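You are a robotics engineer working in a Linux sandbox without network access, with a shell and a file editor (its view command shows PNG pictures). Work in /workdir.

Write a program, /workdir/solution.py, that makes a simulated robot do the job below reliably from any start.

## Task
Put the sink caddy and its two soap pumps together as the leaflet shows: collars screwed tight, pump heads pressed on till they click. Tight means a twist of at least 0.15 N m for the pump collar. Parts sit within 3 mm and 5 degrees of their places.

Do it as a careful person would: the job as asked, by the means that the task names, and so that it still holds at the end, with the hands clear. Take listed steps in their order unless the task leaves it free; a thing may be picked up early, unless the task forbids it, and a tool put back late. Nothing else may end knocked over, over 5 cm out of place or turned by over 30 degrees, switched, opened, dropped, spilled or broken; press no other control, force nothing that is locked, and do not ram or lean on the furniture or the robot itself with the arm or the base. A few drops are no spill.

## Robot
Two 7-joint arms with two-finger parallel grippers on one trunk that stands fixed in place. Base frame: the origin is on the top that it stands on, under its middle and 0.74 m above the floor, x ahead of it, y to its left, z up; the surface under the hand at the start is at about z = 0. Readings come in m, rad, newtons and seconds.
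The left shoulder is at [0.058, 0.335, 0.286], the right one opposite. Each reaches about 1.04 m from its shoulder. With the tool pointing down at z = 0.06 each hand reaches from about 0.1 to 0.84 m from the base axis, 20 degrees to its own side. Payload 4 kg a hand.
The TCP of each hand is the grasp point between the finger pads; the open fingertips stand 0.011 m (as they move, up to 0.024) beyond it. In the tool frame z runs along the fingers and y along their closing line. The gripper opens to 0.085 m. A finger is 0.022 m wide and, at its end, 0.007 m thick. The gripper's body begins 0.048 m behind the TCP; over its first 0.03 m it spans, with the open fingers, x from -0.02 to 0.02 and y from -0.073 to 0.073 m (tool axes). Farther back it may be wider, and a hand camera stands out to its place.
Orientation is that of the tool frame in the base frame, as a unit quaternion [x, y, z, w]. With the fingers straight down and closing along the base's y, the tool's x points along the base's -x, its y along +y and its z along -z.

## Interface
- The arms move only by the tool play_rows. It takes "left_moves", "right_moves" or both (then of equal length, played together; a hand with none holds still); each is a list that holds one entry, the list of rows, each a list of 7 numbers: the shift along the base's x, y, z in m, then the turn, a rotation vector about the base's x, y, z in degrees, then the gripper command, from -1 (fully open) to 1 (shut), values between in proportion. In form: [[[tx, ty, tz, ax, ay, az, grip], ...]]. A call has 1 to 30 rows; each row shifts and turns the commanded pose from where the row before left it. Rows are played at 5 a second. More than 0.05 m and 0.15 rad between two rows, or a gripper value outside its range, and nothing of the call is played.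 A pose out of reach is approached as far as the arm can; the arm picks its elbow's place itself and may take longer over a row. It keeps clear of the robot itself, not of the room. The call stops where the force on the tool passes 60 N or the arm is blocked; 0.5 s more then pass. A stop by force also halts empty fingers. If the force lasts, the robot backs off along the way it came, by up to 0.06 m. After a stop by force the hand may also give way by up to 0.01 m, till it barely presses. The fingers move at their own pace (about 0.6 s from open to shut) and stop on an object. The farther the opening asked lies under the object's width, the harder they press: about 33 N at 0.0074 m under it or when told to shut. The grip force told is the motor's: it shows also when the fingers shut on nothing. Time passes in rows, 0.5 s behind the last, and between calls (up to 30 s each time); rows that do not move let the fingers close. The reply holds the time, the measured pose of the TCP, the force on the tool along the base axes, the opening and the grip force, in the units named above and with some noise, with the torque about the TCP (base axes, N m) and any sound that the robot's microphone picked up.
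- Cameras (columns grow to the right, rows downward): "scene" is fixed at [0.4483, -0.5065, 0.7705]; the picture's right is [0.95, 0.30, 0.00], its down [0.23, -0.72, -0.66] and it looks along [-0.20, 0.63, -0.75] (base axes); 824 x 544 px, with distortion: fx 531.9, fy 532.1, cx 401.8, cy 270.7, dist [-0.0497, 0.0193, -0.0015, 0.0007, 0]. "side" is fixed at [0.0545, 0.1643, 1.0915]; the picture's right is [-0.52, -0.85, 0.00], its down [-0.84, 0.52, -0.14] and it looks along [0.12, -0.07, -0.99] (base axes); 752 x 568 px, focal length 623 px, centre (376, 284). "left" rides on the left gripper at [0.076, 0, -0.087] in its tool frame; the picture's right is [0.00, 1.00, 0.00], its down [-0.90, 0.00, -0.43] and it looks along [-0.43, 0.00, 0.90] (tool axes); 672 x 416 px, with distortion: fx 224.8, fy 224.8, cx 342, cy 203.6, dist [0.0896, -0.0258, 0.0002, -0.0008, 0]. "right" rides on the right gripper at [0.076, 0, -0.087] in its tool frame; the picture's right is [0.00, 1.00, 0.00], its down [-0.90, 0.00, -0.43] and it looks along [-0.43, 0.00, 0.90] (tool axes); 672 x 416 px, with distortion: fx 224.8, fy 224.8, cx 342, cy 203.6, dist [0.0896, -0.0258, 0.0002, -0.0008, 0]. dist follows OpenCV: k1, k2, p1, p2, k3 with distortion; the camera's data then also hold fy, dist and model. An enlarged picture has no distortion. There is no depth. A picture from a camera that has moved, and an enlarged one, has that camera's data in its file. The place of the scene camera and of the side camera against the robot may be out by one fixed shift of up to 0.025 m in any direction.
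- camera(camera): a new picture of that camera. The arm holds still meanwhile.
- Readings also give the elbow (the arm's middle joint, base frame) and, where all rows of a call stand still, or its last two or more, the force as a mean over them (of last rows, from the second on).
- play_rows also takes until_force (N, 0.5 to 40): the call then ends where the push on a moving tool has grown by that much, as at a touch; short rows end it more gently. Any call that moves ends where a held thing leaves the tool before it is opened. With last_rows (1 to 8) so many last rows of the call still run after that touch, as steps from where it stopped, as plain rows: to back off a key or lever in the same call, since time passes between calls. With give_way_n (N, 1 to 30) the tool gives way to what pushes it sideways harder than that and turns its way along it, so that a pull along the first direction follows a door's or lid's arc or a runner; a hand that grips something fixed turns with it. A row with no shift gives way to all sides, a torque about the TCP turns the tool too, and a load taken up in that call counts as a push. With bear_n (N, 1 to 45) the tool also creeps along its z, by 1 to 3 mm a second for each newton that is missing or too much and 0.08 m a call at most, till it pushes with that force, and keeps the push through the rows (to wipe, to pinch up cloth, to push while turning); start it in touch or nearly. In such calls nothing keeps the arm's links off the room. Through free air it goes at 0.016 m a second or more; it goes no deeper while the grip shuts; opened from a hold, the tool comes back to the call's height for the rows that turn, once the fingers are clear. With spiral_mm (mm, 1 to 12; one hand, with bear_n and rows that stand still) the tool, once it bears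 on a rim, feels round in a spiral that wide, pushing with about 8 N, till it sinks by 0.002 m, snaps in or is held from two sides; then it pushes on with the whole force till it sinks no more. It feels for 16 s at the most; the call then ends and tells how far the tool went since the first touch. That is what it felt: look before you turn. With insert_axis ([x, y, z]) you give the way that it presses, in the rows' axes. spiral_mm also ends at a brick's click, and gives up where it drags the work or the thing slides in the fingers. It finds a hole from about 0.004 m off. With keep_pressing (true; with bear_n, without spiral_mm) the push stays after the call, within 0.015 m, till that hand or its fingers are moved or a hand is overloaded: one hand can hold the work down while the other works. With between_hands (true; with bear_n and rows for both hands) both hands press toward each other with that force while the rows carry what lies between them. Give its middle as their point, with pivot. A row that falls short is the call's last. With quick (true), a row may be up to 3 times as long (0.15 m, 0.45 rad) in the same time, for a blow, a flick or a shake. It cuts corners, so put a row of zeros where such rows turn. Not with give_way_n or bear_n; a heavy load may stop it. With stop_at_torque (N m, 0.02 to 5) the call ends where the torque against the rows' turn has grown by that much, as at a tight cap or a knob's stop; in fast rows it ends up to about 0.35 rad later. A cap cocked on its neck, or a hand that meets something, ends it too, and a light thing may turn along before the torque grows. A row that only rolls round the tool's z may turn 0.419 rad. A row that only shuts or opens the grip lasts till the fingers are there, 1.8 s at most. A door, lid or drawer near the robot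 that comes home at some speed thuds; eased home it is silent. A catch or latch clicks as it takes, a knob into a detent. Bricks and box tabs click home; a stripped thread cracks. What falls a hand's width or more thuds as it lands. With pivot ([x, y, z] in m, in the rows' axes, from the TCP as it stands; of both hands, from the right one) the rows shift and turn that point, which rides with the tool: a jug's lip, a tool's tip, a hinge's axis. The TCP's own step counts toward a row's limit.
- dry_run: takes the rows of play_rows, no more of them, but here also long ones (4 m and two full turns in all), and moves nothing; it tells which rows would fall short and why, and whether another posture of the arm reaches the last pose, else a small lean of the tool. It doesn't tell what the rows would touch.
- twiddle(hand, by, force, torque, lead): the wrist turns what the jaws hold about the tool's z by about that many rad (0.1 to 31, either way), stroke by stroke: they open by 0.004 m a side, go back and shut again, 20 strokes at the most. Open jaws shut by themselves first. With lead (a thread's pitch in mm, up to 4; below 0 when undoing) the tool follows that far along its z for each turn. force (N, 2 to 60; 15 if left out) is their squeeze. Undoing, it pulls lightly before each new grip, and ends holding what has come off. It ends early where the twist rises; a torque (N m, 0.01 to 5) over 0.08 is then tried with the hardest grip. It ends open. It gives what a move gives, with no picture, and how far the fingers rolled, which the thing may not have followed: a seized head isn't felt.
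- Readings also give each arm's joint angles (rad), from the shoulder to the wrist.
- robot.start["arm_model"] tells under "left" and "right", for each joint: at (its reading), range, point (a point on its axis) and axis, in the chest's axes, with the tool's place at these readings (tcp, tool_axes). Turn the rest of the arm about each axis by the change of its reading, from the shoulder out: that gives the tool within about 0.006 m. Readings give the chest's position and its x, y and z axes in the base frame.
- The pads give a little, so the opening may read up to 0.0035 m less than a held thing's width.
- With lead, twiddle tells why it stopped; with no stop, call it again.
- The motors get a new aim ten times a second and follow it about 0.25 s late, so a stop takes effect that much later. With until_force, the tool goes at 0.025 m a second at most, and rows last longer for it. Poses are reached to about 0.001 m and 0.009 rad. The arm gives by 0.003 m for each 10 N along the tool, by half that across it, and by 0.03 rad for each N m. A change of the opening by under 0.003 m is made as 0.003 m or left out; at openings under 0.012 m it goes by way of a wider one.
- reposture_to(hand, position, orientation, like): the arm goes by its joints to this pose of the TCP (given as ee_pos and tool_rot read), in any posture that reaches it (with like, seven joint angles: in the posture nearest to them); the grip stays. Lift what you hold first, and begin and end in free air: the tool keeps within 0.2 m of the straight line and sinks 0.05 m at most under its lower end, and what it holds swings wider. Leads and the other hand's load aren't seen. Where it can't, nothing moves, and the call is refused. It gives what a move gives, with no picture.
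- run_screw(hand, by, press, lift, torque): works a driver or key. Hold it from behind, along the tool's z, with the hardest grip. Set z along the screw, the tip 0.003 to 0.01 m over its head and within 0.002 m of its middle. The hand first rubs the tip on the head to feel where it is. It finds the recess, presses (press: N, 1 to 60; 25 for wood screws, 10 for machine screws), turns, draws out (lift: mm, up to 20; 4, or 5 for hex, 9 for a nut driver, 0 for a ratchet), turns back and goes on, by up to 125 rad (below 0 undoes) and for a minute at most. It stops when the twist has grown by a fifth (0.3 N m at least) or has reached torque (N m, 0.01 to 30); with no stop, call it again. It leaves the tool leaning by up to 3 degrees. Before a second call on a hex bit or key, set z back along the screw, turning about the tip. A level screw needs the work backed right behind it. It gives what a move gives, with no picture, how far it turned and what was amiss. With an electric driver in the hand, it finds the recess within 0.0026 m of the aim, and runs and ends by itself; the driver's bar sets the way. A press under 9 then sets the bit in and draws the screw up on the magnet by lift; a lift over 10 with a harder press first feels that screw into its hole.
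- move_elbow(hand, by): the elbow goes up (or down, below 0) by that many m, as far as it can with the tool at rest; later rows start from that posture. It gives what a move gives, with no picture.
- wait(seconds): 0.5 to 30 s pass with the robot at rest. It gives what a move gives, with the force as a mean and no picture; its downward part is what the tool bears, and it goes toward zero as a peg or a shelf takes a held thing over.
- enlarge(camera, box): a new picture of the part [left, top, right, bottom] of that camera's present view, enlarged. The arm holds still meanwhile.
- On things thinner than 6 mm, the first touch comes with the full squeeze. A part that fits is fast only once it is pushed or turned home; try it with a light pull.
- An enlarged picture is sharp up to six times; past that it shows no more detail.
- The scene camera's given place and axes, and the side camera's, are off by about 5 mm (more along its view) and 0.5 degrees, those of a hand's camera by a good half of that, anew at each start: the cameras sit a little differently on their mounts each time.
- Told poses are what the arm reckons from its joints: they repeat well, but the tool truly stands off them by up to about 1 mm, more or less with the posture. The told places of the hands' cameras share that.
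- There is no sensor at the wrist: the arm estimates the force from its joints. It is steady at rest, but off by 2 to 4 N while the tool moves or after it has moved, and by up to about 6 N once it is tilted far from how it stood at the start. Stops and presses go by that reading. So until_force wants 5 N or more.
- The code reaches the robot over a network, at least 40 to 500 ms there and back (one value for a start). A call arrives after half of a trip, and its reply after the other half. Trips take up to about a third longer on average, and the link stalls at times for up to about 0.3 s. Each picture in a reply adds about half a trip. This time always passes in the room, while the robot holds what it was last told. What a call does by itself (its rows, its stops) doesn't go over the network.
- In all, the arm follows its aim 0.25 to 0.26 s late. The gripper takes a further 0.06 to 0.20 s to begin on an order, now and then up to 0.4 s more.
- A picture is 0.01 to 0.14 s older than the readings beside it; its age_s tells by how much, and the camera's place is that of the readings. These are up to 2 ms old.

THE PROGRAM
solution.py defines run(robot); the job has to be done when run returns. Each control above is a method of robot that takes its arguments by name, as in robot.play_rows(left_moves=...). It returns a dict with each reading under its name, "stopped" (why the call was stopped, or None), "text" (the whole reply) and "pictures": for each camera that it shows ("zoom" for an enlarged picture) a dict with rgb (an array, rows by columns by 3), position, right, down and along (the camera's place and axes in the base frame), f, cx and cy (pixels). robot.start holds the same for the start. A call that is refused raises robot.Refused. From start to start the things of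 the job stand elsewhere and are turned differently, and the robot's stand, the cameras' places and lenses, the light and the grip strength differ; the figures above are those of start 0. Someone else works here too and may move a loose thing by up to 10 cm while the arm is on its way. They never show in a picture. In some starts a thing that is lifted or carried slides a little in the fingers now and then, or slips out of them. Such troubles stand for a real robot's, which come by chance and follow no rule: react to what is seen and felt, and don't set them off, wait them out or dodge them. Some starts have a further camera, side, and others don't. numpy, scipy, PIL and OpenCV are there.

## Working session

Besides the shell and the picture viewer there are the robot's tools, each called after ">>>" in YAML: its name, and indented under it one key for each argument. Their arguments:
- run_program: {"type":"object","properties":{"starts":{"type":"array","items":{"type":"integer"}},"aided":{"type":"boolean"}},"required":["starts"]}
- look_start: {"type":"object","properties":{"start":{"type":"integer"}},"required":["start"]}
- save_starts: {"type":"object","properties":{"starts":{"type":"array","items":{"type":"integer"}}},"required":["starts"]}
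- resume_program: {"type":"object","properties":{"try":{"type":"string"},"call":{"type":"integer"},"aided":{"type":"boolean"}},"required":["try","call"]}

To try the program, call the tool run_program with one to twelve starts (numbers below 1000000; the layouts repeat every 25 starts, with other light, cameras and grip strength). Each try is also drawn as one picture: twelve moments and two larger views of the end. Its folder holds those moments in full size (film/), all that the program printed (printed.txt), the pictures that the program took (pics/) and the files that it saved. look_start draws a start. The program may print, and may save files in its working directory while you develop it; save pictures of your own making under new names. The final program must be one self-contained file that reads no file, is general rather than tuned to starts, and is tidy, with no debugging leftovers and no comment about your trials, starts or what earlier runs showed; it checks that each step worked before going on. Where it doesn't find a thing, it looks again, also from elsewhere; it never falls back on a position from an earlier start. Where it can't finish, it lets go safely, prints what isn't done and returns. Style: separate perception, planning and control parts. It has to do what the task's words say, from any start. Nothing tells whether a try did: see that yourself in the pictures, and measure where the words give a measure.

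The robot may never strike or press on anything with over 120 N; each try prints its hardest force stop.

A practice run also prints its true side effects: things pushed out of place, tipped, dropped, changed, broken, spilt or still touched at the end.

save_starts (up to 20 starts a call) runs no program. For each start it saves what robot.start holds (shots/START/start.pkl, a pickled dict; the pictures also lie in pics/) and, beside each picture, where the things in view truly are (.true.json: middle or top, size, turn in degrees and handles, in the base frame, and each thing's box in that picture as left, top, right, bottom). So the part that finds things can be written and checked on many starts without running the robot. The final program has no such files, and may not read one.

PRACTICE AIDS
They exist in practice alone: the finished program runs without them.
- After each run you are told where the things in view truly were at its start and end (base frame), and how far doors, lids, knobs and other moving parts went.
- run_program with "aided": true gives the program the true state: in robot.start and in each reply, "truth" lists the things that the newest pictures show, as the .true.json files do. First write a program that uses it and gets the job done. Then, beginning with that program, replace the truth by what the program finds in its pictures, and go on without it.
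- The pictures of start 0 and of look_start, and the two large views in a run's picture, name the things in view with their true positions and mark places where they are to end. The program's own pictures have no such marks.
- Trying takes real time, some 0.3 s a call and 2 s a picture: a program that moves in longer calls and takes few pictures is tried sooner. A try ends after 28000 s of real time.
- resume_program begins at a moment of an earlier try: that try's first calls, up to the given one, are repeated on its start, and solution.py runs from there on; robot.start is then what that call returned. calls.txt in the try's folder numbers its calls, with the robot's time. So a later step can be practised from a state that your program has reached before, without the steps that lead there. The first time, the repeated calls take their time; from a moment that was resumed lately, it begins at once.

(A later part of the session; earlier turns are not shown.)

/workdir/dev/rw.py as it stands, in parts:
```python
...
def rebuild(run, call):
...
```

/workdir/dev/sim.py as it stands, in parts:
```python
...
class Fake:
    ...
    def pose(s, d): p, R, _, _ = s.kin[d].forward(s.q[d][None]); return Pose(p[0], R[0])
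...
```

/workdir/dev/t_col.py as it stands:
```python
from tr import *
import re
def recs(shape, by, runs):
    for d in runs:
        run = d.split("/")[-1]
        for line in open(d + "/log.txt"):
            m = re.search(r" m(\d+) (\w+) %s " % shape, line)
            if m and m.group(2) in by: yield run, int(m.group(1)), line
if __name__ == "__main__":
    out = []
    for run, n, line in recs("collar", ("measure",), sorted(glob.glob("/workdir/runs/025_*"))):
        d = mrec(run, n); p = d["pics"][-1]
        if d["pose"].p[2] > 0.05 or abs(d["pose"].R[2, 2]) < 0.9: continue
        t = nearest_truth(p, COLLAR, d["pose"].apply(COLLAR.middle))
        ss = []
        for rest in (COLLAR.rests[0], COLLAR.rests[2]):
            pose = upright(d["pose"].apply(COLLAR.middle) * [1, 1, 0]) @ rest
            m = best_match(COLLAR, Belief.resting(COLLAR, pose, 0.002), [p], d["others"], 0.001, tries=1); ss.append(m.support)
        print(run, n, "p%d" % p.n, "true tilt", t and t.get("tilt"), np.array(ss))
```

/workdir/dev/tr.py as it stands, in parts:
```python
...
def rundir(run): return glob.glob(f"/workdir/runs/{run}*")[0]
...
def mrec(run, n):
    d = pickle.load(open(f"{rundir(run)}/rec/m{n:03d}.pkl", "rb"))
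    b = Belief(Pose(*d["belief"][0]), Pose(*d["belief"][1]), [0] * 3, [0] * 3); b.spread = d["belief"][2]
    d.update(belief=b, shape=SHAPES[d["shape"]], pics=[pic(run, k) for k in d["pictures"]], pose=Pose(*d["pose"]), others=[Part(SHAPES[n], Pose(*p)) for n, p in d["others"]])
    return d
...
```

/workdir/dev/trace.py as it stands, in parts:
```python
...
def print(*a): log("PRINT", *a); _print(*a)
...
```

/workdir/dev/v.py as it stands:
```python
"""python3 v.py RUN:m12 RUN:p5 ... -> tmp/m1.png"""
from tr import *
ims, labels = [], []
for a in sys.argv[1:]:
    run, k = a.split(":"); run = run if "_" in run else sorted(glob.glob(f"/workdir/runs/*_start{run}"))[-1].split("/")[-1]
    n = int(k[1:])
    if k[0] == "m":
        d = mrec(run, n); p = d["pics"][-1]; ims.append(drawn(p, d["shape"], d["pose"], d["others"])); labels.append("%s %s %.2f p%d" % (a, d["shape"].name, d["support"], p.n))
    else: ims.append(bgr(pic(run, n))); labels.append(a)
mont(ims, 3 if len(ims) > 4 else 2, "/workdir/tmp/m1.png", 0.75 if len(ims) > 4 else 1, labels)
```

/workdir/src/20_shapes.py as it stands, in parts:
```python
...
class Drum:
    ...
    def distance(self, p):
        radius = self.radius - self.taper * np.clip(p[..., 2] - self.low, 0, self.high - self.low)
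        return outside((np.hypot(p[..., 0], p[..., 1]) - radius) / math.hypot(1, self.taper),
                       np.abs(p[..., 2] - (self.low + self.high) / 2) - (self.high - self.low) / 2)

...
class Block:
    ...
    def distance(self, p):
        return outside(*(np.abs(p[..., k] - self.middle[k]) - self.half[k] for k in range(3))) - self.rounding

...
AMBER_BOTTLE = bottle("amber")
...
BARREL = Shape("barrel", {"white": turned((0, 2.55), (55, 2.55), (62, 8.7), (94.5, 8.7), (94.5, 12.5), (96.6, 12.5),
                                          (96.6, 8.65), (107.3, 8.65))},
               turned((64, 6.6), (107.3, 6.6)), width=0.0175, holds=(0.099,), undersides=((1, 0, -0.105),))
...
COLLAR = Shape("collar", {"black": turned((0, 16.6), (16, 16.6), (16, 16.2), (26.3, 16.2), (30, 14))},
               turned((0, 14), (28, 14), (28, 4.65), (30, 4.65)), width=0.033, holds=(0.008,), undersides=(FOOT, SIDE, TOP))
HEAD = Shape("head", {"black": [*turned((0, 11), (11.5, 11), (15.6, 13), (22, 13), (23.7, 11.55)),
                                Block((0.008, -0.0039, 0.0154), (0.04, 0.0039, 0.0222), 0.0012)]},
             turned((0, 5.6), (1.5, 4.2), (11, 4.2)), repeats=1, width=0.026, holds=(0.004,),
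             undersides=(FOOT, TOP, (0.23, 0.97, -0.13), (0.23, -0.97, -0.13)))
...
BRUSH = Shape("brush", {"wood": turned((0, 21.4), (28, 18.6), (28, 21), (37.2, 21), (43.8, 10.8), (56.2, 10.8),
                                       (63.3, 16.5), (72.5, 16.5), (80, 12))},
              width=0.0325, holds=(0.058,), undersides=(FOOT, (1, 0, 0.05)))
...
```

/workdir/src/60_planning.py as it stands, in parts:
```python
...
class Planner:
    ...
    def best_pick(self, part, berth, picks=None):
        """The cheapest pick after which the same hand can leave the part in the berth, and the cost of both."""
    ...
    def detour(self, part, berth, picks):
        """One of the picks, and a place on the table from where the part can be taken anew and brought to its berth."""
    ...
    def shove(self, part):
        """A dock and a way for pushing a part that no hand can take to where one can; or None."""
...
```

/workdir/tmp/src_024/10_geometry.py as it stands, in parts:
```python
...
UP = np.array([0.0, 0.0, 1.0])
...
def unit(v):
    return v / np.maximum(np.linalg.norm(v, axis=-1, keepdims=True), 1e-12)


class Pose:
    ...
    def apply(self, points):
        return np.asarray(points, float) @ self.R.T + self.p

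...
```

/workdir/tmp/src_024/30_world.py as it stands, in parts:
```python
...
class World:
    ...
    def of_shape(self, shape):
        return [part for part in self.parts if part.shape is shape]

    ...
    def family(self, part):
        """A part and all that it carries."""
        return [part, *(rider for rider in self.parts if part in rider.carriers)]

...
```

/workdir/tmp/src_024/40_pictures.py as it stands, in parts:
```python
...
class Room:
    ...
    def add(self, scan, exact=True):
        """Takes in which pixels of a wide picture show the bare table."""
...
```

```bash
cd /workdir/dev && cat > t_b.py <<'EOF'
from rw import *
job = rebuild("025_start51", 106); pl = job.planner; w = job.world
b, = w.of_shape(AMBER_BOTTLE); print(b.pose.p, b.pose.R[:, 2], "room dist", w.room.distance(b.corners).min())
step = job.steps[0]
picks = pl.picks(b); print(len(picks), [(d.arm.side, round(d.cost, 1), round(math.degrees(d.family[1]))) for d in picks[:8]])
print(pl.best_pick(b, step.berth)); print(pl.detour(b, step.berth, picks)); print(pl.shove(b))
r = w.room; i = np.rint((b.middle - r.ORIGIN) / r.CELL).astype(int)
for x in range(i[0] + 14, i[0] - 6, -1): print("".join("%2d" % (r.heights[x, y] * 100 / 3) if r.heights[x, y] else (" B" if b.distance(r.ground[x, y] + UP * .026) < 0 else " .") for y in range(i[1] + 15, i[1] - 15, -1)))
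EOF
OMP_NUM_THREADS=1 python3 t_b.py
```

```text
[ 0.38 -0.16  0.03] [0.71 0.71 0.01] room dist 0.006695177406072617
0 []
(None, inf)
(None, None)
None
 9 9 9 9 9 9 9 9 9 9 9 9 9 9 9 9 9 9 9 9 9 9 9 9 9 9 8 7 6 6
 9 9 9 9 9 9 9 9 9 9 9 9 9 9 9 9 9 9 9 9 9 9 9 9 8 8 7 6 6 6
 9 9 9 9 9 9 9 9 9 9 9 9 9 9 9 9 9 9 9 9 9 9 9 8 8 7 6 6 6 5
 9 9 9 9 9 9 9 9 9 9 9 9 9 9 9 9 9 9 9 9 9 9 8 8 7 6 6 6 5 4
 9 9 9 9 9 9 9 9 9 9 9 9 9 9 9 9 9 9 9 9 9 8 8 7 6 6 6 5 4 3
 9 9 9 9 9 9 9 9 9 9 9 9 9 9 9 9 9 9 9 9 8 8 7 6 6 6 5 4 3 3
 9 9 9 9 9 9 9 9 9 9 9 9 9 9 9 9 9 9 9 8 8 7 6 6 6 5 4 3 3 3
 9 6 9 7 8 8 8 9 9 9 9 9 9 9 9 9 9 9 8 8 7 6 6 6 5 4 3 3 3 2
 6 6 6 6 7 8 8 8 8 8 8 8 8 8 8 8 8 8 8 6 6 6 4 5 3 3 3 3 2 2
 5 5 6 6 6 5 5 4 4 4 4 . . 0 . . 4 4 2 2 2 1 0 . . 0 . 0 . .
 2 2 2 1 1 1 1 1 1 1 . . B . B . . . . . . . . . . . . . . .
 . . . . . . . . . . . B B B B B . . . . . . . . . . . . . .
 . . . . . . . . . . . . B B B B B . . . . . . 0 0 . . . . .
 . . . . . . . . . . . B B B B B B B . . . . . . . . . . . .
 . . . . . . . . . . . . B B B B B B B . . . . . . . . . . .
 . . . . . . . . . . . . . B B B B B B B . . . . . . . . . .
 . . . . . . . . . . . . . . B B B B B B . . . . . . . . . .
 . . . . . . . . . . . . . . . B B B B . . . . . . . . . . .
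 . . . . . . . . . . . . . . . . B B . . . . . . . . . . . .
 . . . . . . . . . . . . . . . . . . . . . . . . . . . . . .
```

```bash
cd /workdir/dev && cat > t_seed.py <<'EOF'
from t_col import *
CASES = [("025_start50", BARREL, 166, 268, [0.205, -0.131, 0.05]), ("025_start60", HEAD, 712, 872, [0.18, -0.465, 0.024]), ("025_start53", COLLAR, 571, 733, [0.12, 0.045, 0.149]),
         ("025_start61", BRUSH, 716, 857, [0.431, -0.079, 0.07]), ("025_start55", BRUSH, 992, 1127, [0.19, 0.238, 0.032]), ("025_start56", HEAD, 624, 630, [0.275, -0.599, 0.023])]
if __name__ == "__main__":
  for run, shape, a, b, true in CASES:
    seen, out = set(), []
    for _, n, line in recs(shape.name, ("bear_out",), [rundir(run)]):
        if a <= int(line.split()[2]) <= b:
            d = mrec(run, n); p = d["pics"][-1]
            if p.n in seen: continue
            seen.add(p.n); mid = d["belief"].pose.apply(shape.middle); ray = unit(mid - p.camera.p); off = true - mid; off = off - ray * (off @ ray)
            if np.linalg.norm(off) < 0.04: out.append("m%d/p%d %.0fmm %.2f" % (n, p.n, 1000 * np.linalg.norm(off), d["support"]))
    print(run, shape.name, len(seen), out)
EOF
OMP_NUM_THREADS=1 python3 t_seed.py
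```

```text
025_start50 barrel 47 ['m99/p82 15mm 0.28', 'm108/p95 32mm 0.22']
025_start60 head 101 ['m215/p184 9mm 0.10', 'm222/p192 6mm 0.18', 'm227/p197 8mm 0.27', 'm231/p202 16mm 0.35', 'm283/p206 16mm 0.33', 'm299/p225 17mm 0.20', 'm303/p229 14mm 0.31', 'm354/p233 36mm 0.20', 'm355/p234 15mm 0.16', 'm405/p236 12mm 0.17', 'm449/p288 18mm 0.21', 'm450/p289 15mm 0.24']
025_start53 collar 89 ['m223/p140 10mm 0.36', 'm224/p141 14mm 0.25', 'm229/p147 14mm 0.28', 'm235/p154 13mm 0.27', 'm241/p161 4mm 0.24', 'm242/p162 9mm 0.22', 'm245/p165 7mm 0.24', 'm251/p173 22mm 0.18', 'm267/p192 8mm 0.43', 'm272/p197 9mm 0.28', 'm306/p239 21mm 0.16']
025_start61 brush 79 ['m293/p192 9mm 0.19', 'm296/p195 36mm 0.22', 'm298/p198 9mm 0.13', 'm307/p209 9mm 0.12', 'm316/p220 19mm 0.37', 'm321/p226 20mm 0.35', 'm342/p252 25mm 0.16', 'm355/p268 25mm 0.40']
025_start55 brush 71 ['m329/p201 9mm 0.30', 'm330/p202 4mm 0.21', 'm331/p203 39mm 0.20', 'm332/p205 30mm 0.20', 'm333/p206 28mm 0.19', 'm336/p210 2mm 0.32', 'm337/p211 26mm 0.19', 'm341/p216 27mm 0.20', 'm352/p230 22mm 0.15', 'm356/p235 36mm 0.15', 'm357/p236 27mm 0.16', 'm359/p238 35mm 0.20', 'm368/p250 16mm 0.30', 'm378/p262 36mm 0.21', 'm380/p265 39mm 0.15', 'm395/p284 39mm 0.22', 'm396/p285 23mm 0.17', 'm397/p286 17mm 0.21']
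025_start56 head 1 ['m177/p139 13mm 0.53']
```

```bash
cd /workdir/dev && python3 v.py 50:m99 50:m108 60:m227 60:m231 53:m223 53:m241 61:m293 61:m316 55:m336
```

```text
(no output)
```

View /workdir/tmp/m1.png

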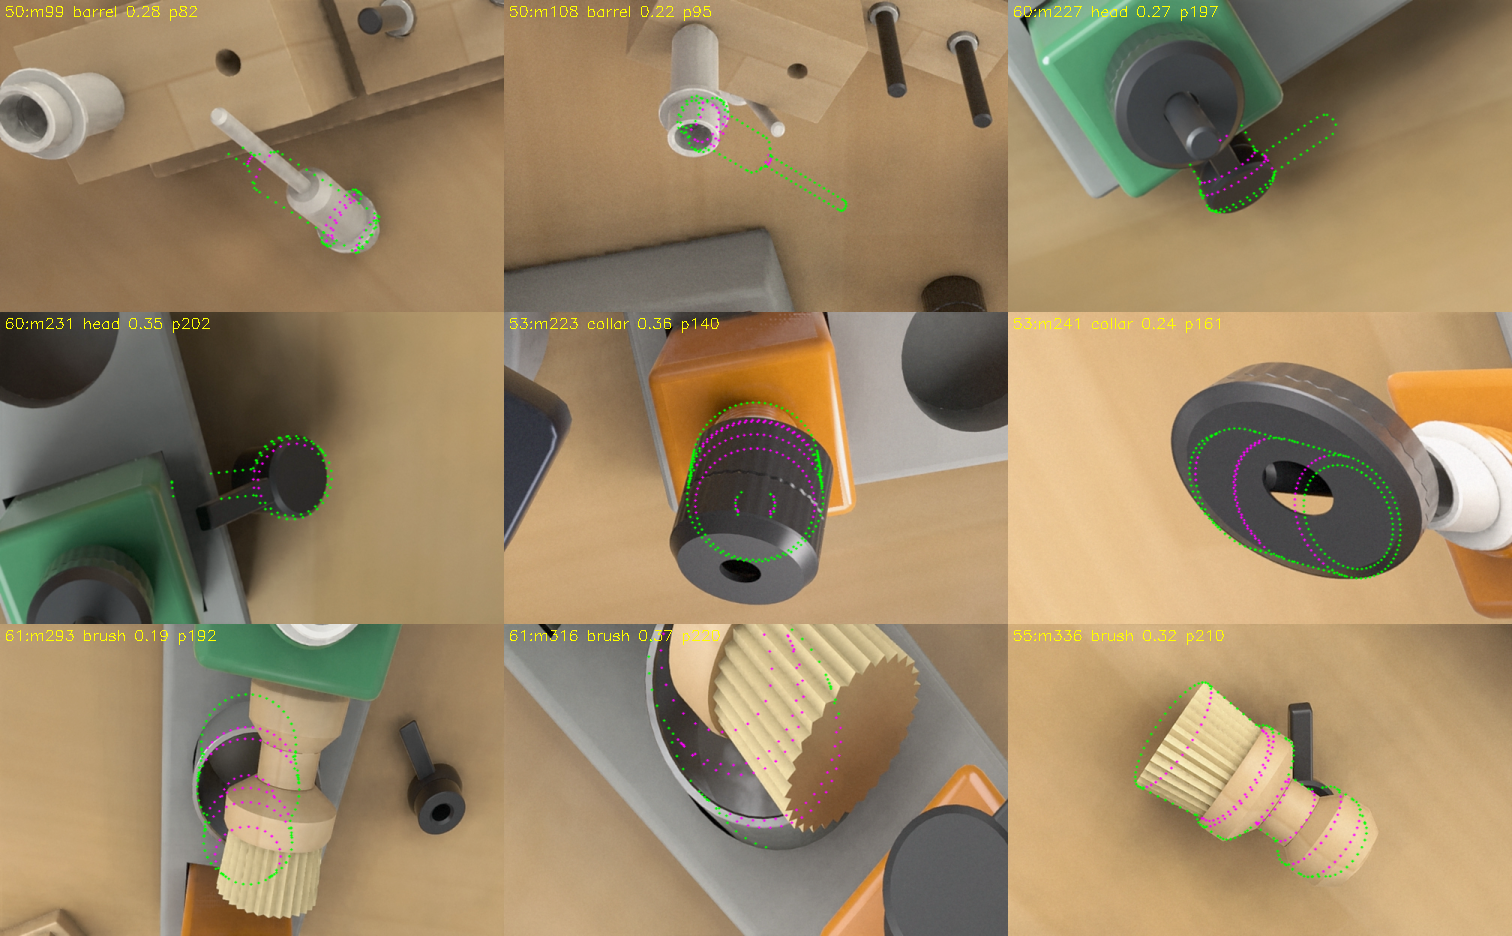

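```bash
cd /workdir; cp -r src tmp/src_025; wc -l src/*.py; cat src/45_matching.py src/47_search.py
```

```text
    13 src/00_head.py
   157 src/10_geometry.py
   260 src/20_shapes.py
   103 src/30_world.py
   230 src/40_pictures.py
   231 src/45_matching.py
    71 src/47_search.py
   195 src/50_eyes.py
   455 src/60_planning.py
   169 src/62_leaflet.py
    63 src/65_views.py
   156 src/70_control.py
   286 src/73_handling.py
   250 src/75_job.py
  2639 total


# ======================================================================================
# Perception: matching shapes to pictures
# ======================================================================================

SIGHT_STEPS = np.cumsum(np.geomspace(0.0005, 0.004, 64))


class Outline:
    """The lines of a shape that a camera sees when the shape stands at `pose`, in the shape's own frame.

    `crisp` marks the lines that show in any light: the borders of each colour and the rims of hollows.
    `inward` is the side of each border on which its colour lies, and 0 for the other lines.
    """

    def __init__(self, shape, pose, picture, others=()):
        eye = pose.inverse().apply(picture.camera.p)
        density = picture.pixels_per_metre(pose.apply(shape.middle))
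        spacing, names = max(shape.extent / 16, 4 / density), sorted(set(shape.colours))
        lines = [(*line, names.index(colour)) for solid, colour in zip(shape.solids, shape.colours)
                 for line in solid.lines(eye, spacing)]
        lines += [(*line, -1) for hollow in shape.hollows for line in hollow.lines(eye, spacing, hollow=True)]
        table = np.concatenate([np.c_[p, np.broadcast_to([*rest], (len(p), 2)), np.broadcast_to(along, p.shape)]
                                for p, along, *rest in lines])
        table = table[np.unique(table[:, :3].round(5), axis=0, return_index=True)[1]]
        pixels = picture.project(pose.apply(table[:, :3]))
        in_view = picture.inside(pixels, 3) & ~picture.lookup(picture.hidden, pixels)
        table = table[(table[:, 3] > 0) & in_view]
        rays = table[:, None, :3] + unit(eye - table[:, :3])[:, None] * SIGHT_STEPS[:, None]
        blocked = shape.contains(rays).any(1)
        facing = max(1, np.sum(~blocked))
        for other in others:
            blocked[~blocked] = other.shape.contains((other.pose.inverse() @ pose).apply(rays[~blocked]), 0.001).any(1)
        self.share_in_view = in_view.mean() * np.sum(~blocked) / facing
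        self.points, (crispness, colour), self.tangents = table[~blocked, :3], table[~blocked, 3:5].T, table[~blocked, 5:]
        pixels, normals = self.in_picture(pose, picture)
        reach, self.inward = normals * (1.5 + 0.0012 * density), np.zeros(len(pixels))
        for index, name in enumerate(names):
            region = picture.covered_by([pose.apply(h) for h, c in zip(shape.hulls, shape.colours) if c == name])
            sides = picture.lookup(region, pixels + reach).astype(int) - picture.lookup(region, pixels - reach)
            self.inward[colour == index] = sides[colour == index]
        self.crisp = (self.inward != 0) | (crispness > 1)

    def in_picture(self, pose, picture):
        """Each point's pixel and the normal of its line there."""
        pixels = picture.project(pose.apply(self.points))
        along = unit(picture.project(pose.apply(self.points + 1e-4 * self.tangents)) - pixels)
        return pixels, along[:, ::-1] * [1, -1]


class PadOutline(Outline):
    """The edges of the two finger pads of the open hand, in the tool frame."""

    def __init__(self, shape, pose, picture, others=()):
        ends = np.concatenate([PAD_EDGES, PAD_EDGES * [1, -1, 1]])
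        table = np.array([[*(a + share * (b - a)), *unit(b - a)]
                          for a, b in ends for share in stations(np.linalg.norm(b - a), 0.0012)])
        table = table[picture.inside(picture.project(pose.apply(table[:, :3])), 3)]
        self.points, self.tangents = table[:, :3], table[:, 3:]
        self.crisp, self.inward = np.ones(len(table), bool), np.zeros(len(table))


def clarity_of(across, along, brightness):
    """How much a change of colour across a line, against that along it, looks like an edge, from 0 to 1."""
    contrast = (across / (1.2 + 0.012 * brightness)) ** 2
    return contrast / (1 + contrast) * across ** 2 / (across ** 2 + 4 * along ** 2 + 1e-6)


@functools.lru_cache(maxsize=3)
def edge_maps(picture, tolerance):
    """For eight directions, how clear an edge lies within so many pixels of each pixel."""
    dx, dy = (cv2.Sobel(picture.smooth, -1, k, 1 - k, scale=1 / 8) for k in (1, 0))
    xx, xy, yy = (cv2.blur((a * b).sum(-1), (2, 2), anchor=(0, 0)) for a, b in ((dx, dx), (dx, dy), (dy, dy)))
    brightness, maps = picture.smooth.mean(-1), []
    for angle in np.arange(8) * math.pi / 8:
        across = np.maximum(xx * math.cos(angle) ** 2 + xy * math.sin(2 * angle) + yy * math.sin(angle) ** 2, 0)
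        clarity = clarity_of(np.sqrt(across), np.sqrt(np.maximum(xx + yy - across, 0)), 2 * brightness) * ~picture.hidden
        maps.append(cv2.GaussianBlur(cv2.dilate(clarity, disc(max(1, tolerance - 1))), (0, 0), tolerance / 2))
    return np.array(maps)


def edge_scores(picture, lines, pose, R, p, tolerance):
    """How well the outline, taken at `pose`, meets edges when it is put at each of the poses (R, p)."""
    normals = lines.in_picture(pose, picture)[1][lines.crisp]
    bins = np.rint(np.arctan2(normals[:, 1], normals[:, 0]) * 8 / math.pi).astype(int) % 8
    maps = edge_maps(picture, int(np.clip(tolerance * picture.pixels_per_metre(pose.p), 1, 12) + 0.5))
    scores = np.zeros(len(p))
    for rows in np.array_split(np.arange(len(p)), 1 + len(p) // 1500):
        pixels = picture.project(lines.points[lines.crisp] @ R[rows].transpose(0, 2, 1) + p[rows, None])
        x, y = np.moveaxis(np.clip(pixels + 0.5, 0, picture.size - 1).astype(int), -1, 0)
        scores[rows] = np.sum(maps[bins, y, x] * picture.inside(pixels), 1) / (len(bins) + 3)
    return scores


def nearest_edges(picture, pixels, normals, window):
    """How far along each normal the likeliest edge lies, and how clear it is, from 0 to 1."""
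    step = max(0.7, window / 10)
    offsets = np.arange(-math.ceil(window / step) - 2, math.ceil(window / step) + 3) * step
    grid = pixels[:, None, None] + normals[:, None, None] * offsets[:, None] \
        + (normals[:, ::-1] * [1, -1])[:, None, None] * np.linspace(-3, 3, 4)[:, None, None]
    strips = cv2.remap(picture.smooth, grid.reshape(len(pixels), -1, 2).astype(np.float32), None, cv2.INTER_LINEAR,
                       borderMode=cv2.BORDER_REPLICATE).reshape(len(pixels), 4, -1, 3)
    profile = strips.mean(1)
    across = np.linalg.norm(profile[:, 2:] - profile[:, :-2], axis=-1) / (2 * step)
    along = np.linalg.norm(strips[:, 2:].mean(1) - strips[:, :2].mean(1), axis=-1)[:, 1:-1] / 4
    clarity = clarity_of(across, along, profile[:, 1:-1].mean(-1))
    peaks = (across[:, 1:-1] >= across[:, :-2]) & (across[:, 1:-1] > across[:, 2:])
    merit = peaks * (clarity * across ** 0.25)[:, 1:-1] * np.exp(-(offsets[2:-2] / window) ** 2)
    rows, best = np.arange(len(pixels)), merit.argmax(1) + 1
    before, at, after = (across[rows, best + k] for k in (-1, 0, 1))
    between = np.clip((before - after) / np.minimum(2 * (before + after - 2 * at), -1e-6), -0.5, 0.5)
    return offsets[best + 1] + between * step, clarity[rows, best] * (merit.max(1) > 0)


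def roughness(picture, corners, fine, coarse):
    """How much the brightness ripples, between two sizes, within the outline of some corners; None if it is hidden."""
    density, light = picture.pixels_per_metre(corners.mean(0)), np.log(picture.smooth.mean(-1) + 10)
    inside = grown(picture.covered_by([corners]), -1 - int(0.0012 * density))
    ripples = np.abs(np.subtract(*(cv2.GaussianBlur(light, (0, 0), size * density) for size in (fine, coarse))))
    shown = inside & ~picture.hidden
    return ripples[shown].mean() if shown.sum() > 0.7 * inside.sum() else None


def shows_coils(picture, pose):
    """Whether what has the outline of a spring is one."""
    return (roughness(picture, pose.apply(SPRING.hulls[0]), 0.0003, 0.0015) or 0) > 0.048


def is_upended(picture, pose):
    """Whether a standing cup is the other way up than this pose has it: its bottom is smoother than its inside."""
    top = upright(pose.apply(CUP.middle) + CUP.middle).apply(Drum(0, 0.001, 0.0215).hull())
    ripple = roughness(picture, top, 0.0004, 0.0012)
    return ripple is not None and pose.R[2, 2] * np.sign(ripple - 0.004) < -0.9


class Belief:
    """Where a part is expected, and how far it may be off: `shift` along and `spin` about the axes of `frame`."""

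    def __init__(self, pose, frame, shift, spin):
        self.pose, self.frame, self.spread = pose, frame, np.r_[shift, np.radians(spin)] + 1e-6

    @classmethod
    def resting(cls, shape, pose, slack, lean=0.2, height=0.001):
        """For a part that stands or lies, and whose outline may be off by `slack`."""
        axis = pose.R[:, 2]
        frame = upright(pose.apply(shape.middle), math.atan2(axis[1], axis[0]))
        swing = math.degrees(1.5 * slack / np.linalg.norm((shape.corners - shape.middle) @ pose.R[:2].T, axis=1).max())
        if abs(axis[2]) > 0.9:
            return cls(pose, frame, [slack, slack, height], [lean, lean, swing * bool(shape.repeats)])
        return cls(pose, frame, [slack, slack, height], [4 * (shape is HEAD), 1.5, swing])

    def moved(self, change):
        """The pose after a change (shift, rotation vector) within the frame."""
        return self.frame @ Pose(change[:3], Rotation.from_rotvec(change[3:]).as_matrix()) @ self.frame.inverse() @ self.pose

    def spread_of_poses(self, shift_step, spin_step):
        """Changes at even steps over all that is likely, with the poses (R, p) that they give."""
        steps = np.repeat([shift_step, spin_step], 3)
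        counts = np.floor(2.5 * self.spread / steps + 0.3)
        changes = np.stack(np.meshgrid(*(np.arange(-n, n + 1) for n in counts)), -1).reshape(-1, 6) * steps
        changes = changes[np.sum((changes / self.spread) ** 2, 1) < 9]
        turns, local = Rotation.from_rotvec(changes[:, 3:]).as_matrix(), self.frame.inverse() @ self.pose
        return changes, self.frame.R @ turns @ local.R, self.frame.apply(turns @ local.p + changes[:, :3])


class Match:
    """A shape fitted to the edges in some pictures; `support` is the share of its crisp lines that show."""

    def __init__(self, shape, belief, pictures, others=(), window=0.002, change=np.zeros(6), outline=Outline):
        self.shape, self.change, self.support, self.swell = shape, np.array(change, float), 0.0, 0.0
        self.pose, self.supports = belief.moved(self.change), {}
        for stage, share in enumerate((1, 0.7, 0.5, 0.35, 0.25, 0.2)):
            if stage % 3 == 0:
                self.views = [(picture, outline(shape, self.pose, picture, others)) for picture in pictures]
                self.views = [(picture, lines) for picture, lines in self.views if len(lines.points) > 8]
            if not self.views:
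                return
            self.improve(belief, window * share)
        shown = {picture: self.agreement(picture, lines) for picture, lines in self.views}
        self.supports = {picture: lines.sum() / (len(lines) + 3) for picture, lines in shown.items()}
        self.support = sum(lines.sum() for lines in shown.values()) / (sum(map(len, shown.values())) + 3)

    def improve(self, belief, window):
        """One robust least-squares step; a seventh unknown lets all borders swell or shrink alike."""
        nudged = [belief.moved(self.change + 1e-5 * axis) for axis in np.eye(6)]
        slopes, misses, weights, scales = [], [], [], []
        for picture, lines in self.views:
            pixels, normals = lines.in_picture(self.pose, picture)
            density = picture.pixels_per_metre(self.pose.apply(lines.points.mean(0)))
            reach, swelling = max(2.0, window * density), -lines.inward * density
            miss, clarity = nearest_edges(picture, pixels + normals * swelling[:, None] * self.swell, normals, reach)
            moves = np.stack([picture.project(pose.apply(lines.points)) - pixels for pose in nudged], 1)
            slopes.append(np.c_[np.sum(moves * normals[:, None], -1) / 1e-5, swelling])
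            misses.append(miss)
            weights.append(clarity * np.where(lines.crisp, 1, 0.3) * 25 / len(miss) / (0.3 + reach / 10) ** 2)
            scales.append(np.full(len(miss), reach / 3))
        slopes, misses, weights, scales = map(np.concatenate, (slopes, misses, weights, scales))
        prior, state, step = np.diag(np.r_[belief.spread, 0.0001] ** -2.0), np.r_[self.change, self.swell], np.zeros(7)
        for _ in range(5):
            weighted = slopes.T * (weights / (1 + ((misses - slopes @ step) / scales) ** 2) ** 2)
            step = np.linalg.solve(weighted @ slopes + prior, weighted @ misses - prior @ state)
        self.change, self.swell = (state + step)[:6], np.clip((state + step)[6], -0.0003, 0.0003)
        self.pose = belief.moved(self.change)

    def agreement(self, picture, lines):
        """How well each crisp point of the outline lies on an edge."""
        pixels, normals = lines.in_picture(self.pose, picture)
        density = picture.pixels_per_metre(self.pose.apply(lines.points.mean(0)))
        tolerance, swelling = 0.8 + 0.0002 * density, -lines.inward * density * self.swell
        miss, clarity = nearest_edges(picture, pixels + normals * swelling[:, None], normals, 2 * tolerance)
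        return (clarity * np.exp(-(miss / tolerance) ** 4))[lines.crisp]


def best_match(shape, belief, pictures, others=(), tolerance=0.001, outline=Outline, tries=4):
    """The best fit of the shape among the poses that the belief allows."""
    changes, R, p = belief.spread_of_poses(1.2 * tolerance, 1.5 * tolerance / shape.extent)
    scores = -0.01 * np.sum((changes / belief.spread) ** 2, 1)
    for picture in pictures:
        lines = outline(shape, belief.pose, picture, others)
        scores += edge_scores(picture, lines, belief.pose, R, p, tolerance) / len(pictures)
    matches = []
    for _ in range(tries):
        best = scores.argmax()
        if matches and scores[best] < 0.75 * top:
            break
        top = top if matches else scores[best]
        matches.append(Match(shape, belief, pictures, others, 1.5 * tolerance, changes[best], outline))
        apart = np.linalg.norm((changes - changes[best]) * np.repeat([1, shape.extent], 3), axis=1)
        scores[apart < 3 * tolerance] = -1
    return max(matches, key=lambda match: match.support - 0.01 * np.sum((match.change / belief.spread) ** 2))


# ======================================================================================
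# Perception: finding parts on the table
# ======================================================================================

class Sighting:
    """A pose at which a part seems to lie, and how strong the evidence for that is."""

    def __init__(self, shape, pose, score=0.0):
        self.shape, self.pose, self.score = shape, pose, score

    @property
    def middle(self):
        return self.pose.apply(self.shape.middle)

    def is_like(self, other):
        return (self.shape.name == other.shape.name and np.linalg.norm(self.middle - other.middle) < 0.012
                and self.pose.R[:, 2] @ other.pose.R[:, 2] > 0.8)


def rivals(shape, pose, rests):
    """The poses in which a part may lie if it is at the same spot as in this one."""
    for rest in rests:
        for yaw in np.arange(12 if shape.repeats or abs(rest.R[2, 2]) < 0.99 else 1) * math.pi / 6:
            yield upright(pose.apply(shape.middle) * [1, 1, 0], yaw) @ rest


def places_with_colour(scan, shape, rest, spots):
    """Rows (x, y, 0, heading, merit) for where the resting shape would show its colours amid bare table."""
    flesh = {colour: rest.apply(points) for colour, points in sorted(shape.flesh.items(), key=lambda item: item[0] == "wood")}
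    for colour, points in flesh.items():
        inmost = min(points, key=lambda point: math.hypot(*point[:2]))
        pixels = 1 + int(math.hypot(*inmost[:2]) * scan.picture.focal[0] / (scan.picture.camera.p[2] - inmost[2]))
        spots = spots[scan.picture.lookup(grown(scan.shades[colour] > 0.4, pixels), scan.picture.project(spots + UP * inmost[2]))]
    footprint = rest.apply(shape.corners) * [1, 1, 0]
    around = np.array([footprint[np.argmax(footprint @ heading(a))] + 0.01 * heading(a) for a in np.arange(12) * math.pi / 6])
    repeats = shape.repeats if abs(rest.R[2, 2]) > 0.99 else 1
    count = math.ceil(2 * math.pi / repeats * np.linalg.norm(footprint, axis=1).max() / 0.008) if repeats else 1
    found = []
    for yaw in np.arange(count) * 2 * math.pi / (count * max(repeats, 1)):
        R, near, merit = turn(UP, yaw), spots, np.ones(len(spots))
        for colour, points in flesh.items():
            for some, least in ((points[:3], 0.25), (points, 0.45)):
                share = scan.share(scan.shades[colour], near[:, None] + some @ R.T)
                near, merit, share = (x[share > least] for x in (near, merit, share))
            merit = np.minimum(merit, share)
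        ring = near[:, None] + around @ R.T
        merit *= ramp(scan.share(scan.table, ring), 0.1, 0.6) * (1 - scan.share(scan.shades[next(iter(flesh))], ring))
        found.append(np.c_[near, np.full(len(near), yaw), merit][merit > 0.15])
    return np.concatenate(found)


def sightings(scan, shape, rest, spots):
    """Where a wide picture suggests that the shape lies in this resting pose, best first."""
    places = places_with_colour(scan, shape, rest, spots)
    R = turn(UP, places[:, 3]).reshape(-1, 3, 3)
    R, p = R @ rest.R, places[:, :3] + R @ rest.p
    merits, scores = places[:, 4], np.zeros(len(places))
    _, patches = np.unique(np.rint(places[:, :4] / [0.08, 0.08, 1, 1]), axis=0, return_inverse=True)
    for patch in sorted(set(patches), key=lambda k: -merits[patches == k].max())[:50]:
        rows = np.flatnonzero(patches == patch)
        pose = Pose(*(x[rows[merits[rows].argmax()]] for x in (p, R)))
        lines = Outline(shape, pose, scan.picture)
        scores[rows] = edge_scores(scan.picture, lines, pose, R[rows], p[rows], 0.004) * np.sqrt(merits[rows])
    found = []
    while len(scores) and scores.max() > 0.15 and len(found) < 8:
        best = scores.argmax()
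        found.append(Sighting(shape, Pose(p[best], R[best]), scores[best]))
        scores[np.linalg.norm(places[:, :2] - places[best, :2], axis=1) < shape.extent] = 0
    return found
```

```bash
cd /workdir; cat src/50_eyes.py
```

```text
# ======================================================================================
# Perception: taking pictures and telling what they show
# ======================================================================================

class Eyes:
    """Takes pictures with the hand cameras and marks where the robot itself is in the way."""

    def __init__(self, robot, arms, world):
        self.robot, self.arms, self.world = robot, arms, world
        pictures = robot.start["pictures"]
        self.lenses = {arm: Picture(pictures[arm.side]) for arm in arms}
        self.told_mounts = {arm: arm.pose.inverse() @ self.lenses[arm].camera for arm in arms}
        self.mounts = dict(self.told_mounts)
        self.tones = {arm: Scan(self.develop(pictures[arm.side], arm)).usual for arm in arms}
        self.calibrated = set()
        for name in sorted(set(pictures) - {arm.side for arm in arms}):
            world.room.add(Scan(self.develop(pictures[name])), exact=False)

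    def calibrate(self, arm):
        """Finds how the camera really sits on the hand, from the pads of the open fingers."""
        pictures = [self.close(arm, arm.pose.apply(PAD_EDGES * [1, side, 1]), 0.012, masked=False) for side in (-1, 1)]
        belief = Belief(arm.pose, arm.pose @ Pose(self.mounts[arm].p), [0.003] * 3, [0.35] * 3)
        match = best_match(BRUSH, belief, pictures, tolerance=0.0007, outline=PadOutline)
        if match.support > 0.65:
            self.mounts[arm] = match.pose.inverse() @ arm.pose @ self.mounts[arm]
            self.calibrated.add(arm)

    def robot_solids(self, viewer=None):
        """Corner points of convex solids that together cover the robot and what it holds."""
        balls = [(np.add(MAST[0], s * np.subtract(MAST[1], MAST[0])), MAST[2] + 0.01) for s in np.linspace(0, 1, 30)]
        solids = [solid.corners() for solid in TRUNK.solids]
        for arm in self.arms:
            shoulder, own = arm.kinematics.shoulder, arm is viewer
            balls += [(shoulder * [1, 1, s], LINK_RADIUS + 0.008) for s in np.linspace(0.1, 1, 8)] + [(shoulder, 0.08)]
            centres, radii, _ = Planner.body(arm, arm.joints[None], arm.opening, tool=arm.pose)
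            balls += [(c, r + (0.001 if own else 0.008)) for c, r in zip(centres[0], radii)
                      if not own or r > 0.05 or (r < 0.021 and (c - arm.pose.p) @ arm.pose.R[:, 0] < 0.02)]
            if arm.held:
                solids += [(arm.carried.apply(hull)[:, None] + 0.002 * BALL).reshape(-1, 3) for hull in arm.held.shape.hulls]
        return solids + [centre + radius * BALL for centre, radius in balls]

    def develop(self, data, arm=None, masked=True):
        """Makes a picture of a camera's data. A hand camera's axes tell the hand's turn finer than the arm does."""
        picture = Picture(data)
        if arm:
            arm.pose = Pose(arm.pose.p, picture.camera.R @ self.told_mounts[arm].R.T)
            picture.camera = arm.pose @ self.mounts[arm]
        if masked:
            picture.hidden = grown(picture.covered_by(self.robot_solids(arm)), 2)
        return picture

    def scan(self, arm):
        """A wide picture, sorted by colour, which also goes into the map of the room."""
        scan = Scan(self.develop(self.robot.camera(camera=arm.side)["pictures"][arm.side], arm), self.tones[arm])
        self.world.room.add(scan)
        return scan

    def where(self, arm, points, tool=None):
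        """Pixels of points in the wide picture that the hand's camera would take from this tool pose."""
        return self.lenses[arm].project(points, (tool or arm.pose) @ self.mounts[arm])

    def close(self, arm, points, margin=0.01, masked=True):
        """An enlarged picture that takes in these points with a margin in metres, or None if out of view."""
        arm.steady()
        lens = self.lenses[arm]
        pixels = self.where(arm, (np.reshape(points, (-1, 1, 3)) + margin * BALL).reshape(-1, 3))
        pixels = pixels[pixels[:, 0] > -9e3]
        if not len(pixels) or not lens.inside(pixels.mean(0), 4):
            return None
        low, high = np.maximum(pixels.min(0), 0), np.minimum(pixels.max(0), lens.size)
        half = lens.size / 2 * np.clip(((high - low) / lens.size).max(), 1 / 7, 1)
        middle = np.clip((low + high) / 2, half, lens.size - half)
        box = np.rint(np.r_[middle - half, middle + half]).astype(int).tolist()
        return self.develop(self.robot.enlarge(camera=arm.side, box=box)["pictures"]["zoom"], arm, masked)


class Inspector:
    """Tells from pictures what lies where, and keeps the world up to date."""

    SURE = 0.5
    SEEN = 0.3
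    LEAN = {BARREL: 1.0, PLUNGER: 2.0, COLLAR: 1.0, HEAD: 1.0, BRUSH: 1.0}

    def __init__(self, eyes, world):
        self.eyes, self.world = eyes, world
        self.rejected, self.phantoms = [], []

    def begin_anew(self):
        """Gives all sightings a new chance, but those that were once believed and then given up."""
        self.rejected = list(self.phantoms)

    def give_up(self, part):
        """Stops believing that a part is where it was taken to be. What it sits in is doubted first."""
        sighting = Sighting(part.shape, part.pose)
        if part.carrier and not any(sighting.is_like(phantom) for phantom in self.phantoms):
            self.world.lose(part.carriers[-1])
        else:
            self.world.detach(part)
        self.phantoms.append(sighting)

    def neighbours(self, point, besides=()):
        """The parts that may hide something at this point."""
        return [part for part in self.world.placed
                if part not in besides and np.linalg.norm(part.middle - point) < part.shape.extent + 0.12]

    def spots_in(self, picture, spacing):
        """Points of the table that a picture shows steeply enough."""
        steps = np.arange(-0.55, 0.55, spacing)
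        spots = np.stack(np.meshgrid(steps, steps, [0]), -1).reshape(-1, 3) + picture.camera.p * [1, 1, 0]
        spots = spots[(unit(picture.camera.p - spots)[:, 2] > 0.6) & picture.inside(picture.project(spots))]
        return spots[self.world.room.at(grown(self.world.room.table, -2), spots)]

    def worth_a_look(self, sighting):
        refusals = sum(sighting.is_like(earlier) for earlier in self.rejected)
        return refusals < 2 and self.world.robot_distance(sighting.middle) > 0

    def bear_out(self, arm, scan, sighting, in_view, rests=(), **leeway):
        """The exact pose of a sighted part if so much of it is in view and a closer look shows that it is one.

        A part that looks much the same from all sides is also tried in each of the `rests`, turned every way."""
        shape, others = sighting.shape, self.neighbours(sighting.middle)
        if not self.worth_a_look(sighting) or Outline(shape, sighting.pose, scan.picture, others).share_in_view < in_view:
            return None
        picture = self.eyes.close(arm, sighting.pose.apply(shape.corners), 0.03 if shape is HEAD else 0.02)
        if not picture:
            return None
        belief = Belief.resting(shape, sighting.pose, **leeway)
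        match = best_match(shape, belief, [picture], others, max(0.0012, shape.extent / 40))
        for pose in rivals(shape, match.pose, rests) if shape in (HEAD, COLLAR, CUP) and match.support > 0.4 else ():
            rival = best_match(shape, Belief.resting(shape, pose, 0.005), [picture], others, 0.0016, tries=1)
            match = max(match, rival, key=lambda choice: choice.support)
        if (match.support > self.SURE and match.views[0][1].share_in_view > 0.9 * in_view
                and (shape is not SPRING or shows_coils(picture, match.pose))):
            upended = shape is CUP and is_upended(picture, match.pose)
            return match.pose @ Pose(2 * shape.middle, FINGERS_DOWN) if upended else match.pose
        self.rejected.append(sighting)
        return None

    def look_into(self, arm, scan, part, seat, carrier):
        """Looks whether a lost part has dropped into a seat."""
        pose = self.bear_out(arm, scan, Sighting(part.shape, seat), 0.12, slack=0.002, lean=1.5, height=0.003)
        if pose:
            part.carrier = carrier
            self.world.move(part, pose)

    def identify(self, arm, scan, parts, fallen):
        """Gives like parts the poses that a wide picture suggests and a closer look bears out."""
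        shape = self.world.with_riders(parts[0])
        rests = shape.rests if fallen else shape.rests[:1]
        spots = self.spots_in(scan.picture, 0.004 if shape.extent < 0.06 else 0.007)
        enough = len(self.rejected) + len(rests) + 2
        for sighting in sorted((s for rest in rests for s in sightings(scan, shape, rest, spots)), key=lambda s: -s.score):
            taken = any(part.distance(sighting.middle) < 0.004 for part in self.world.placed)
            if parts and len(self.rejected) < enough and not taken:
                pose = self.bear_out(arm, scan, sighting, 0.6, rests, slack=max(0.005, shape.extent / 14))
                if pose:
                    self.world.move(parts.pop(), pose)

    def look_for(self, arm, scan, parts, fallen):
        """Looks in a wide picture for these parts, standing or also `fallen` over."""
        for shape in dict.fromkeys(part.shape for part in parts):
            self.identify(arm, scan, [part for part in parts if part.shape is shape], fallen)

    def measure(self, part, pictures, slack=0.003, height=0.001, least=SEEN):
        """Fits a part near where it is believed to be. Tells whether the last picture shows it there,
        and gives None if that picture cannot tell."""
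        others = self.neighbours(part.middle, [part])
        if not pictures[-1] or Outline(part.shape, part.pose, pictures[-1], others).crisp.sum() < 15:
            return None
        belief = Belief.resting(part.shape, part.pose, slack, self.LEAN.get(part.shape, 0.2) if part.carrier else 0.2, height)
        match = best_match(part.shape, belief, [picture for picture in pictures if picture], others)
        if match.supports.get(pictures[-1], 0) < least + 0.15 and any(pictures[:-1]):
            alone = best_match(part.shape, belief, pictures[-1:], others)
            match = alone if alone.support > match.supports.get(pictures[-1], 0) + 0.12 else match
        if match.supports.get(pictures[-1], 0) < least or part.shape is CUP and is_upended(pictures[-1], match.pose):
            return False
        self.world.move(part, match.pose)
        return True

    def measure_held(self, arm):
        """Finds how the held part sits between the fingers, where it may have slid."""
        picture = self.eyes.close(arm, arm.pose.apply(arm.load), 0.01, masked=False)
        shape, pose = arm.held.shape, arm.carried
        tip, y = fingertip(arm.span), arm.span / 2 - 0.0005
        pads = [Block((-0.011, y, tip - 0.04), (0.011, y + 0.02, tip)).hull() * [1, side, 1] for side in (-1, 1)]
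        picture.hidden = picture.covered_by([arm.pose.apply(pad) for pad in pads])
        grip, sideways = arm.pose @ Pose(pad_centre(arm.span)), 0.0005 + 0.004 * abs(arm.pose.R[2, 0])
        swing = 3.0 if shape is HEAD else 0.5
        firm = best_match(shape, Belief(pose, grip, [0.0004, 0.0002, 0.0006], [0.2, 0.4, 0.5]), [picture], tries=1)
        slid = best_match(shape, Belief(pose, grip, [sideways, 0.0002, 0.0045], [0.2, 2.0, swing]), [picture])
        match = slid if slid.support > firm.support + 0.05 else firm
        if match.support > self.SEEN:
            arm.in_hand = arm.pose.inverse() @ match.pose
```

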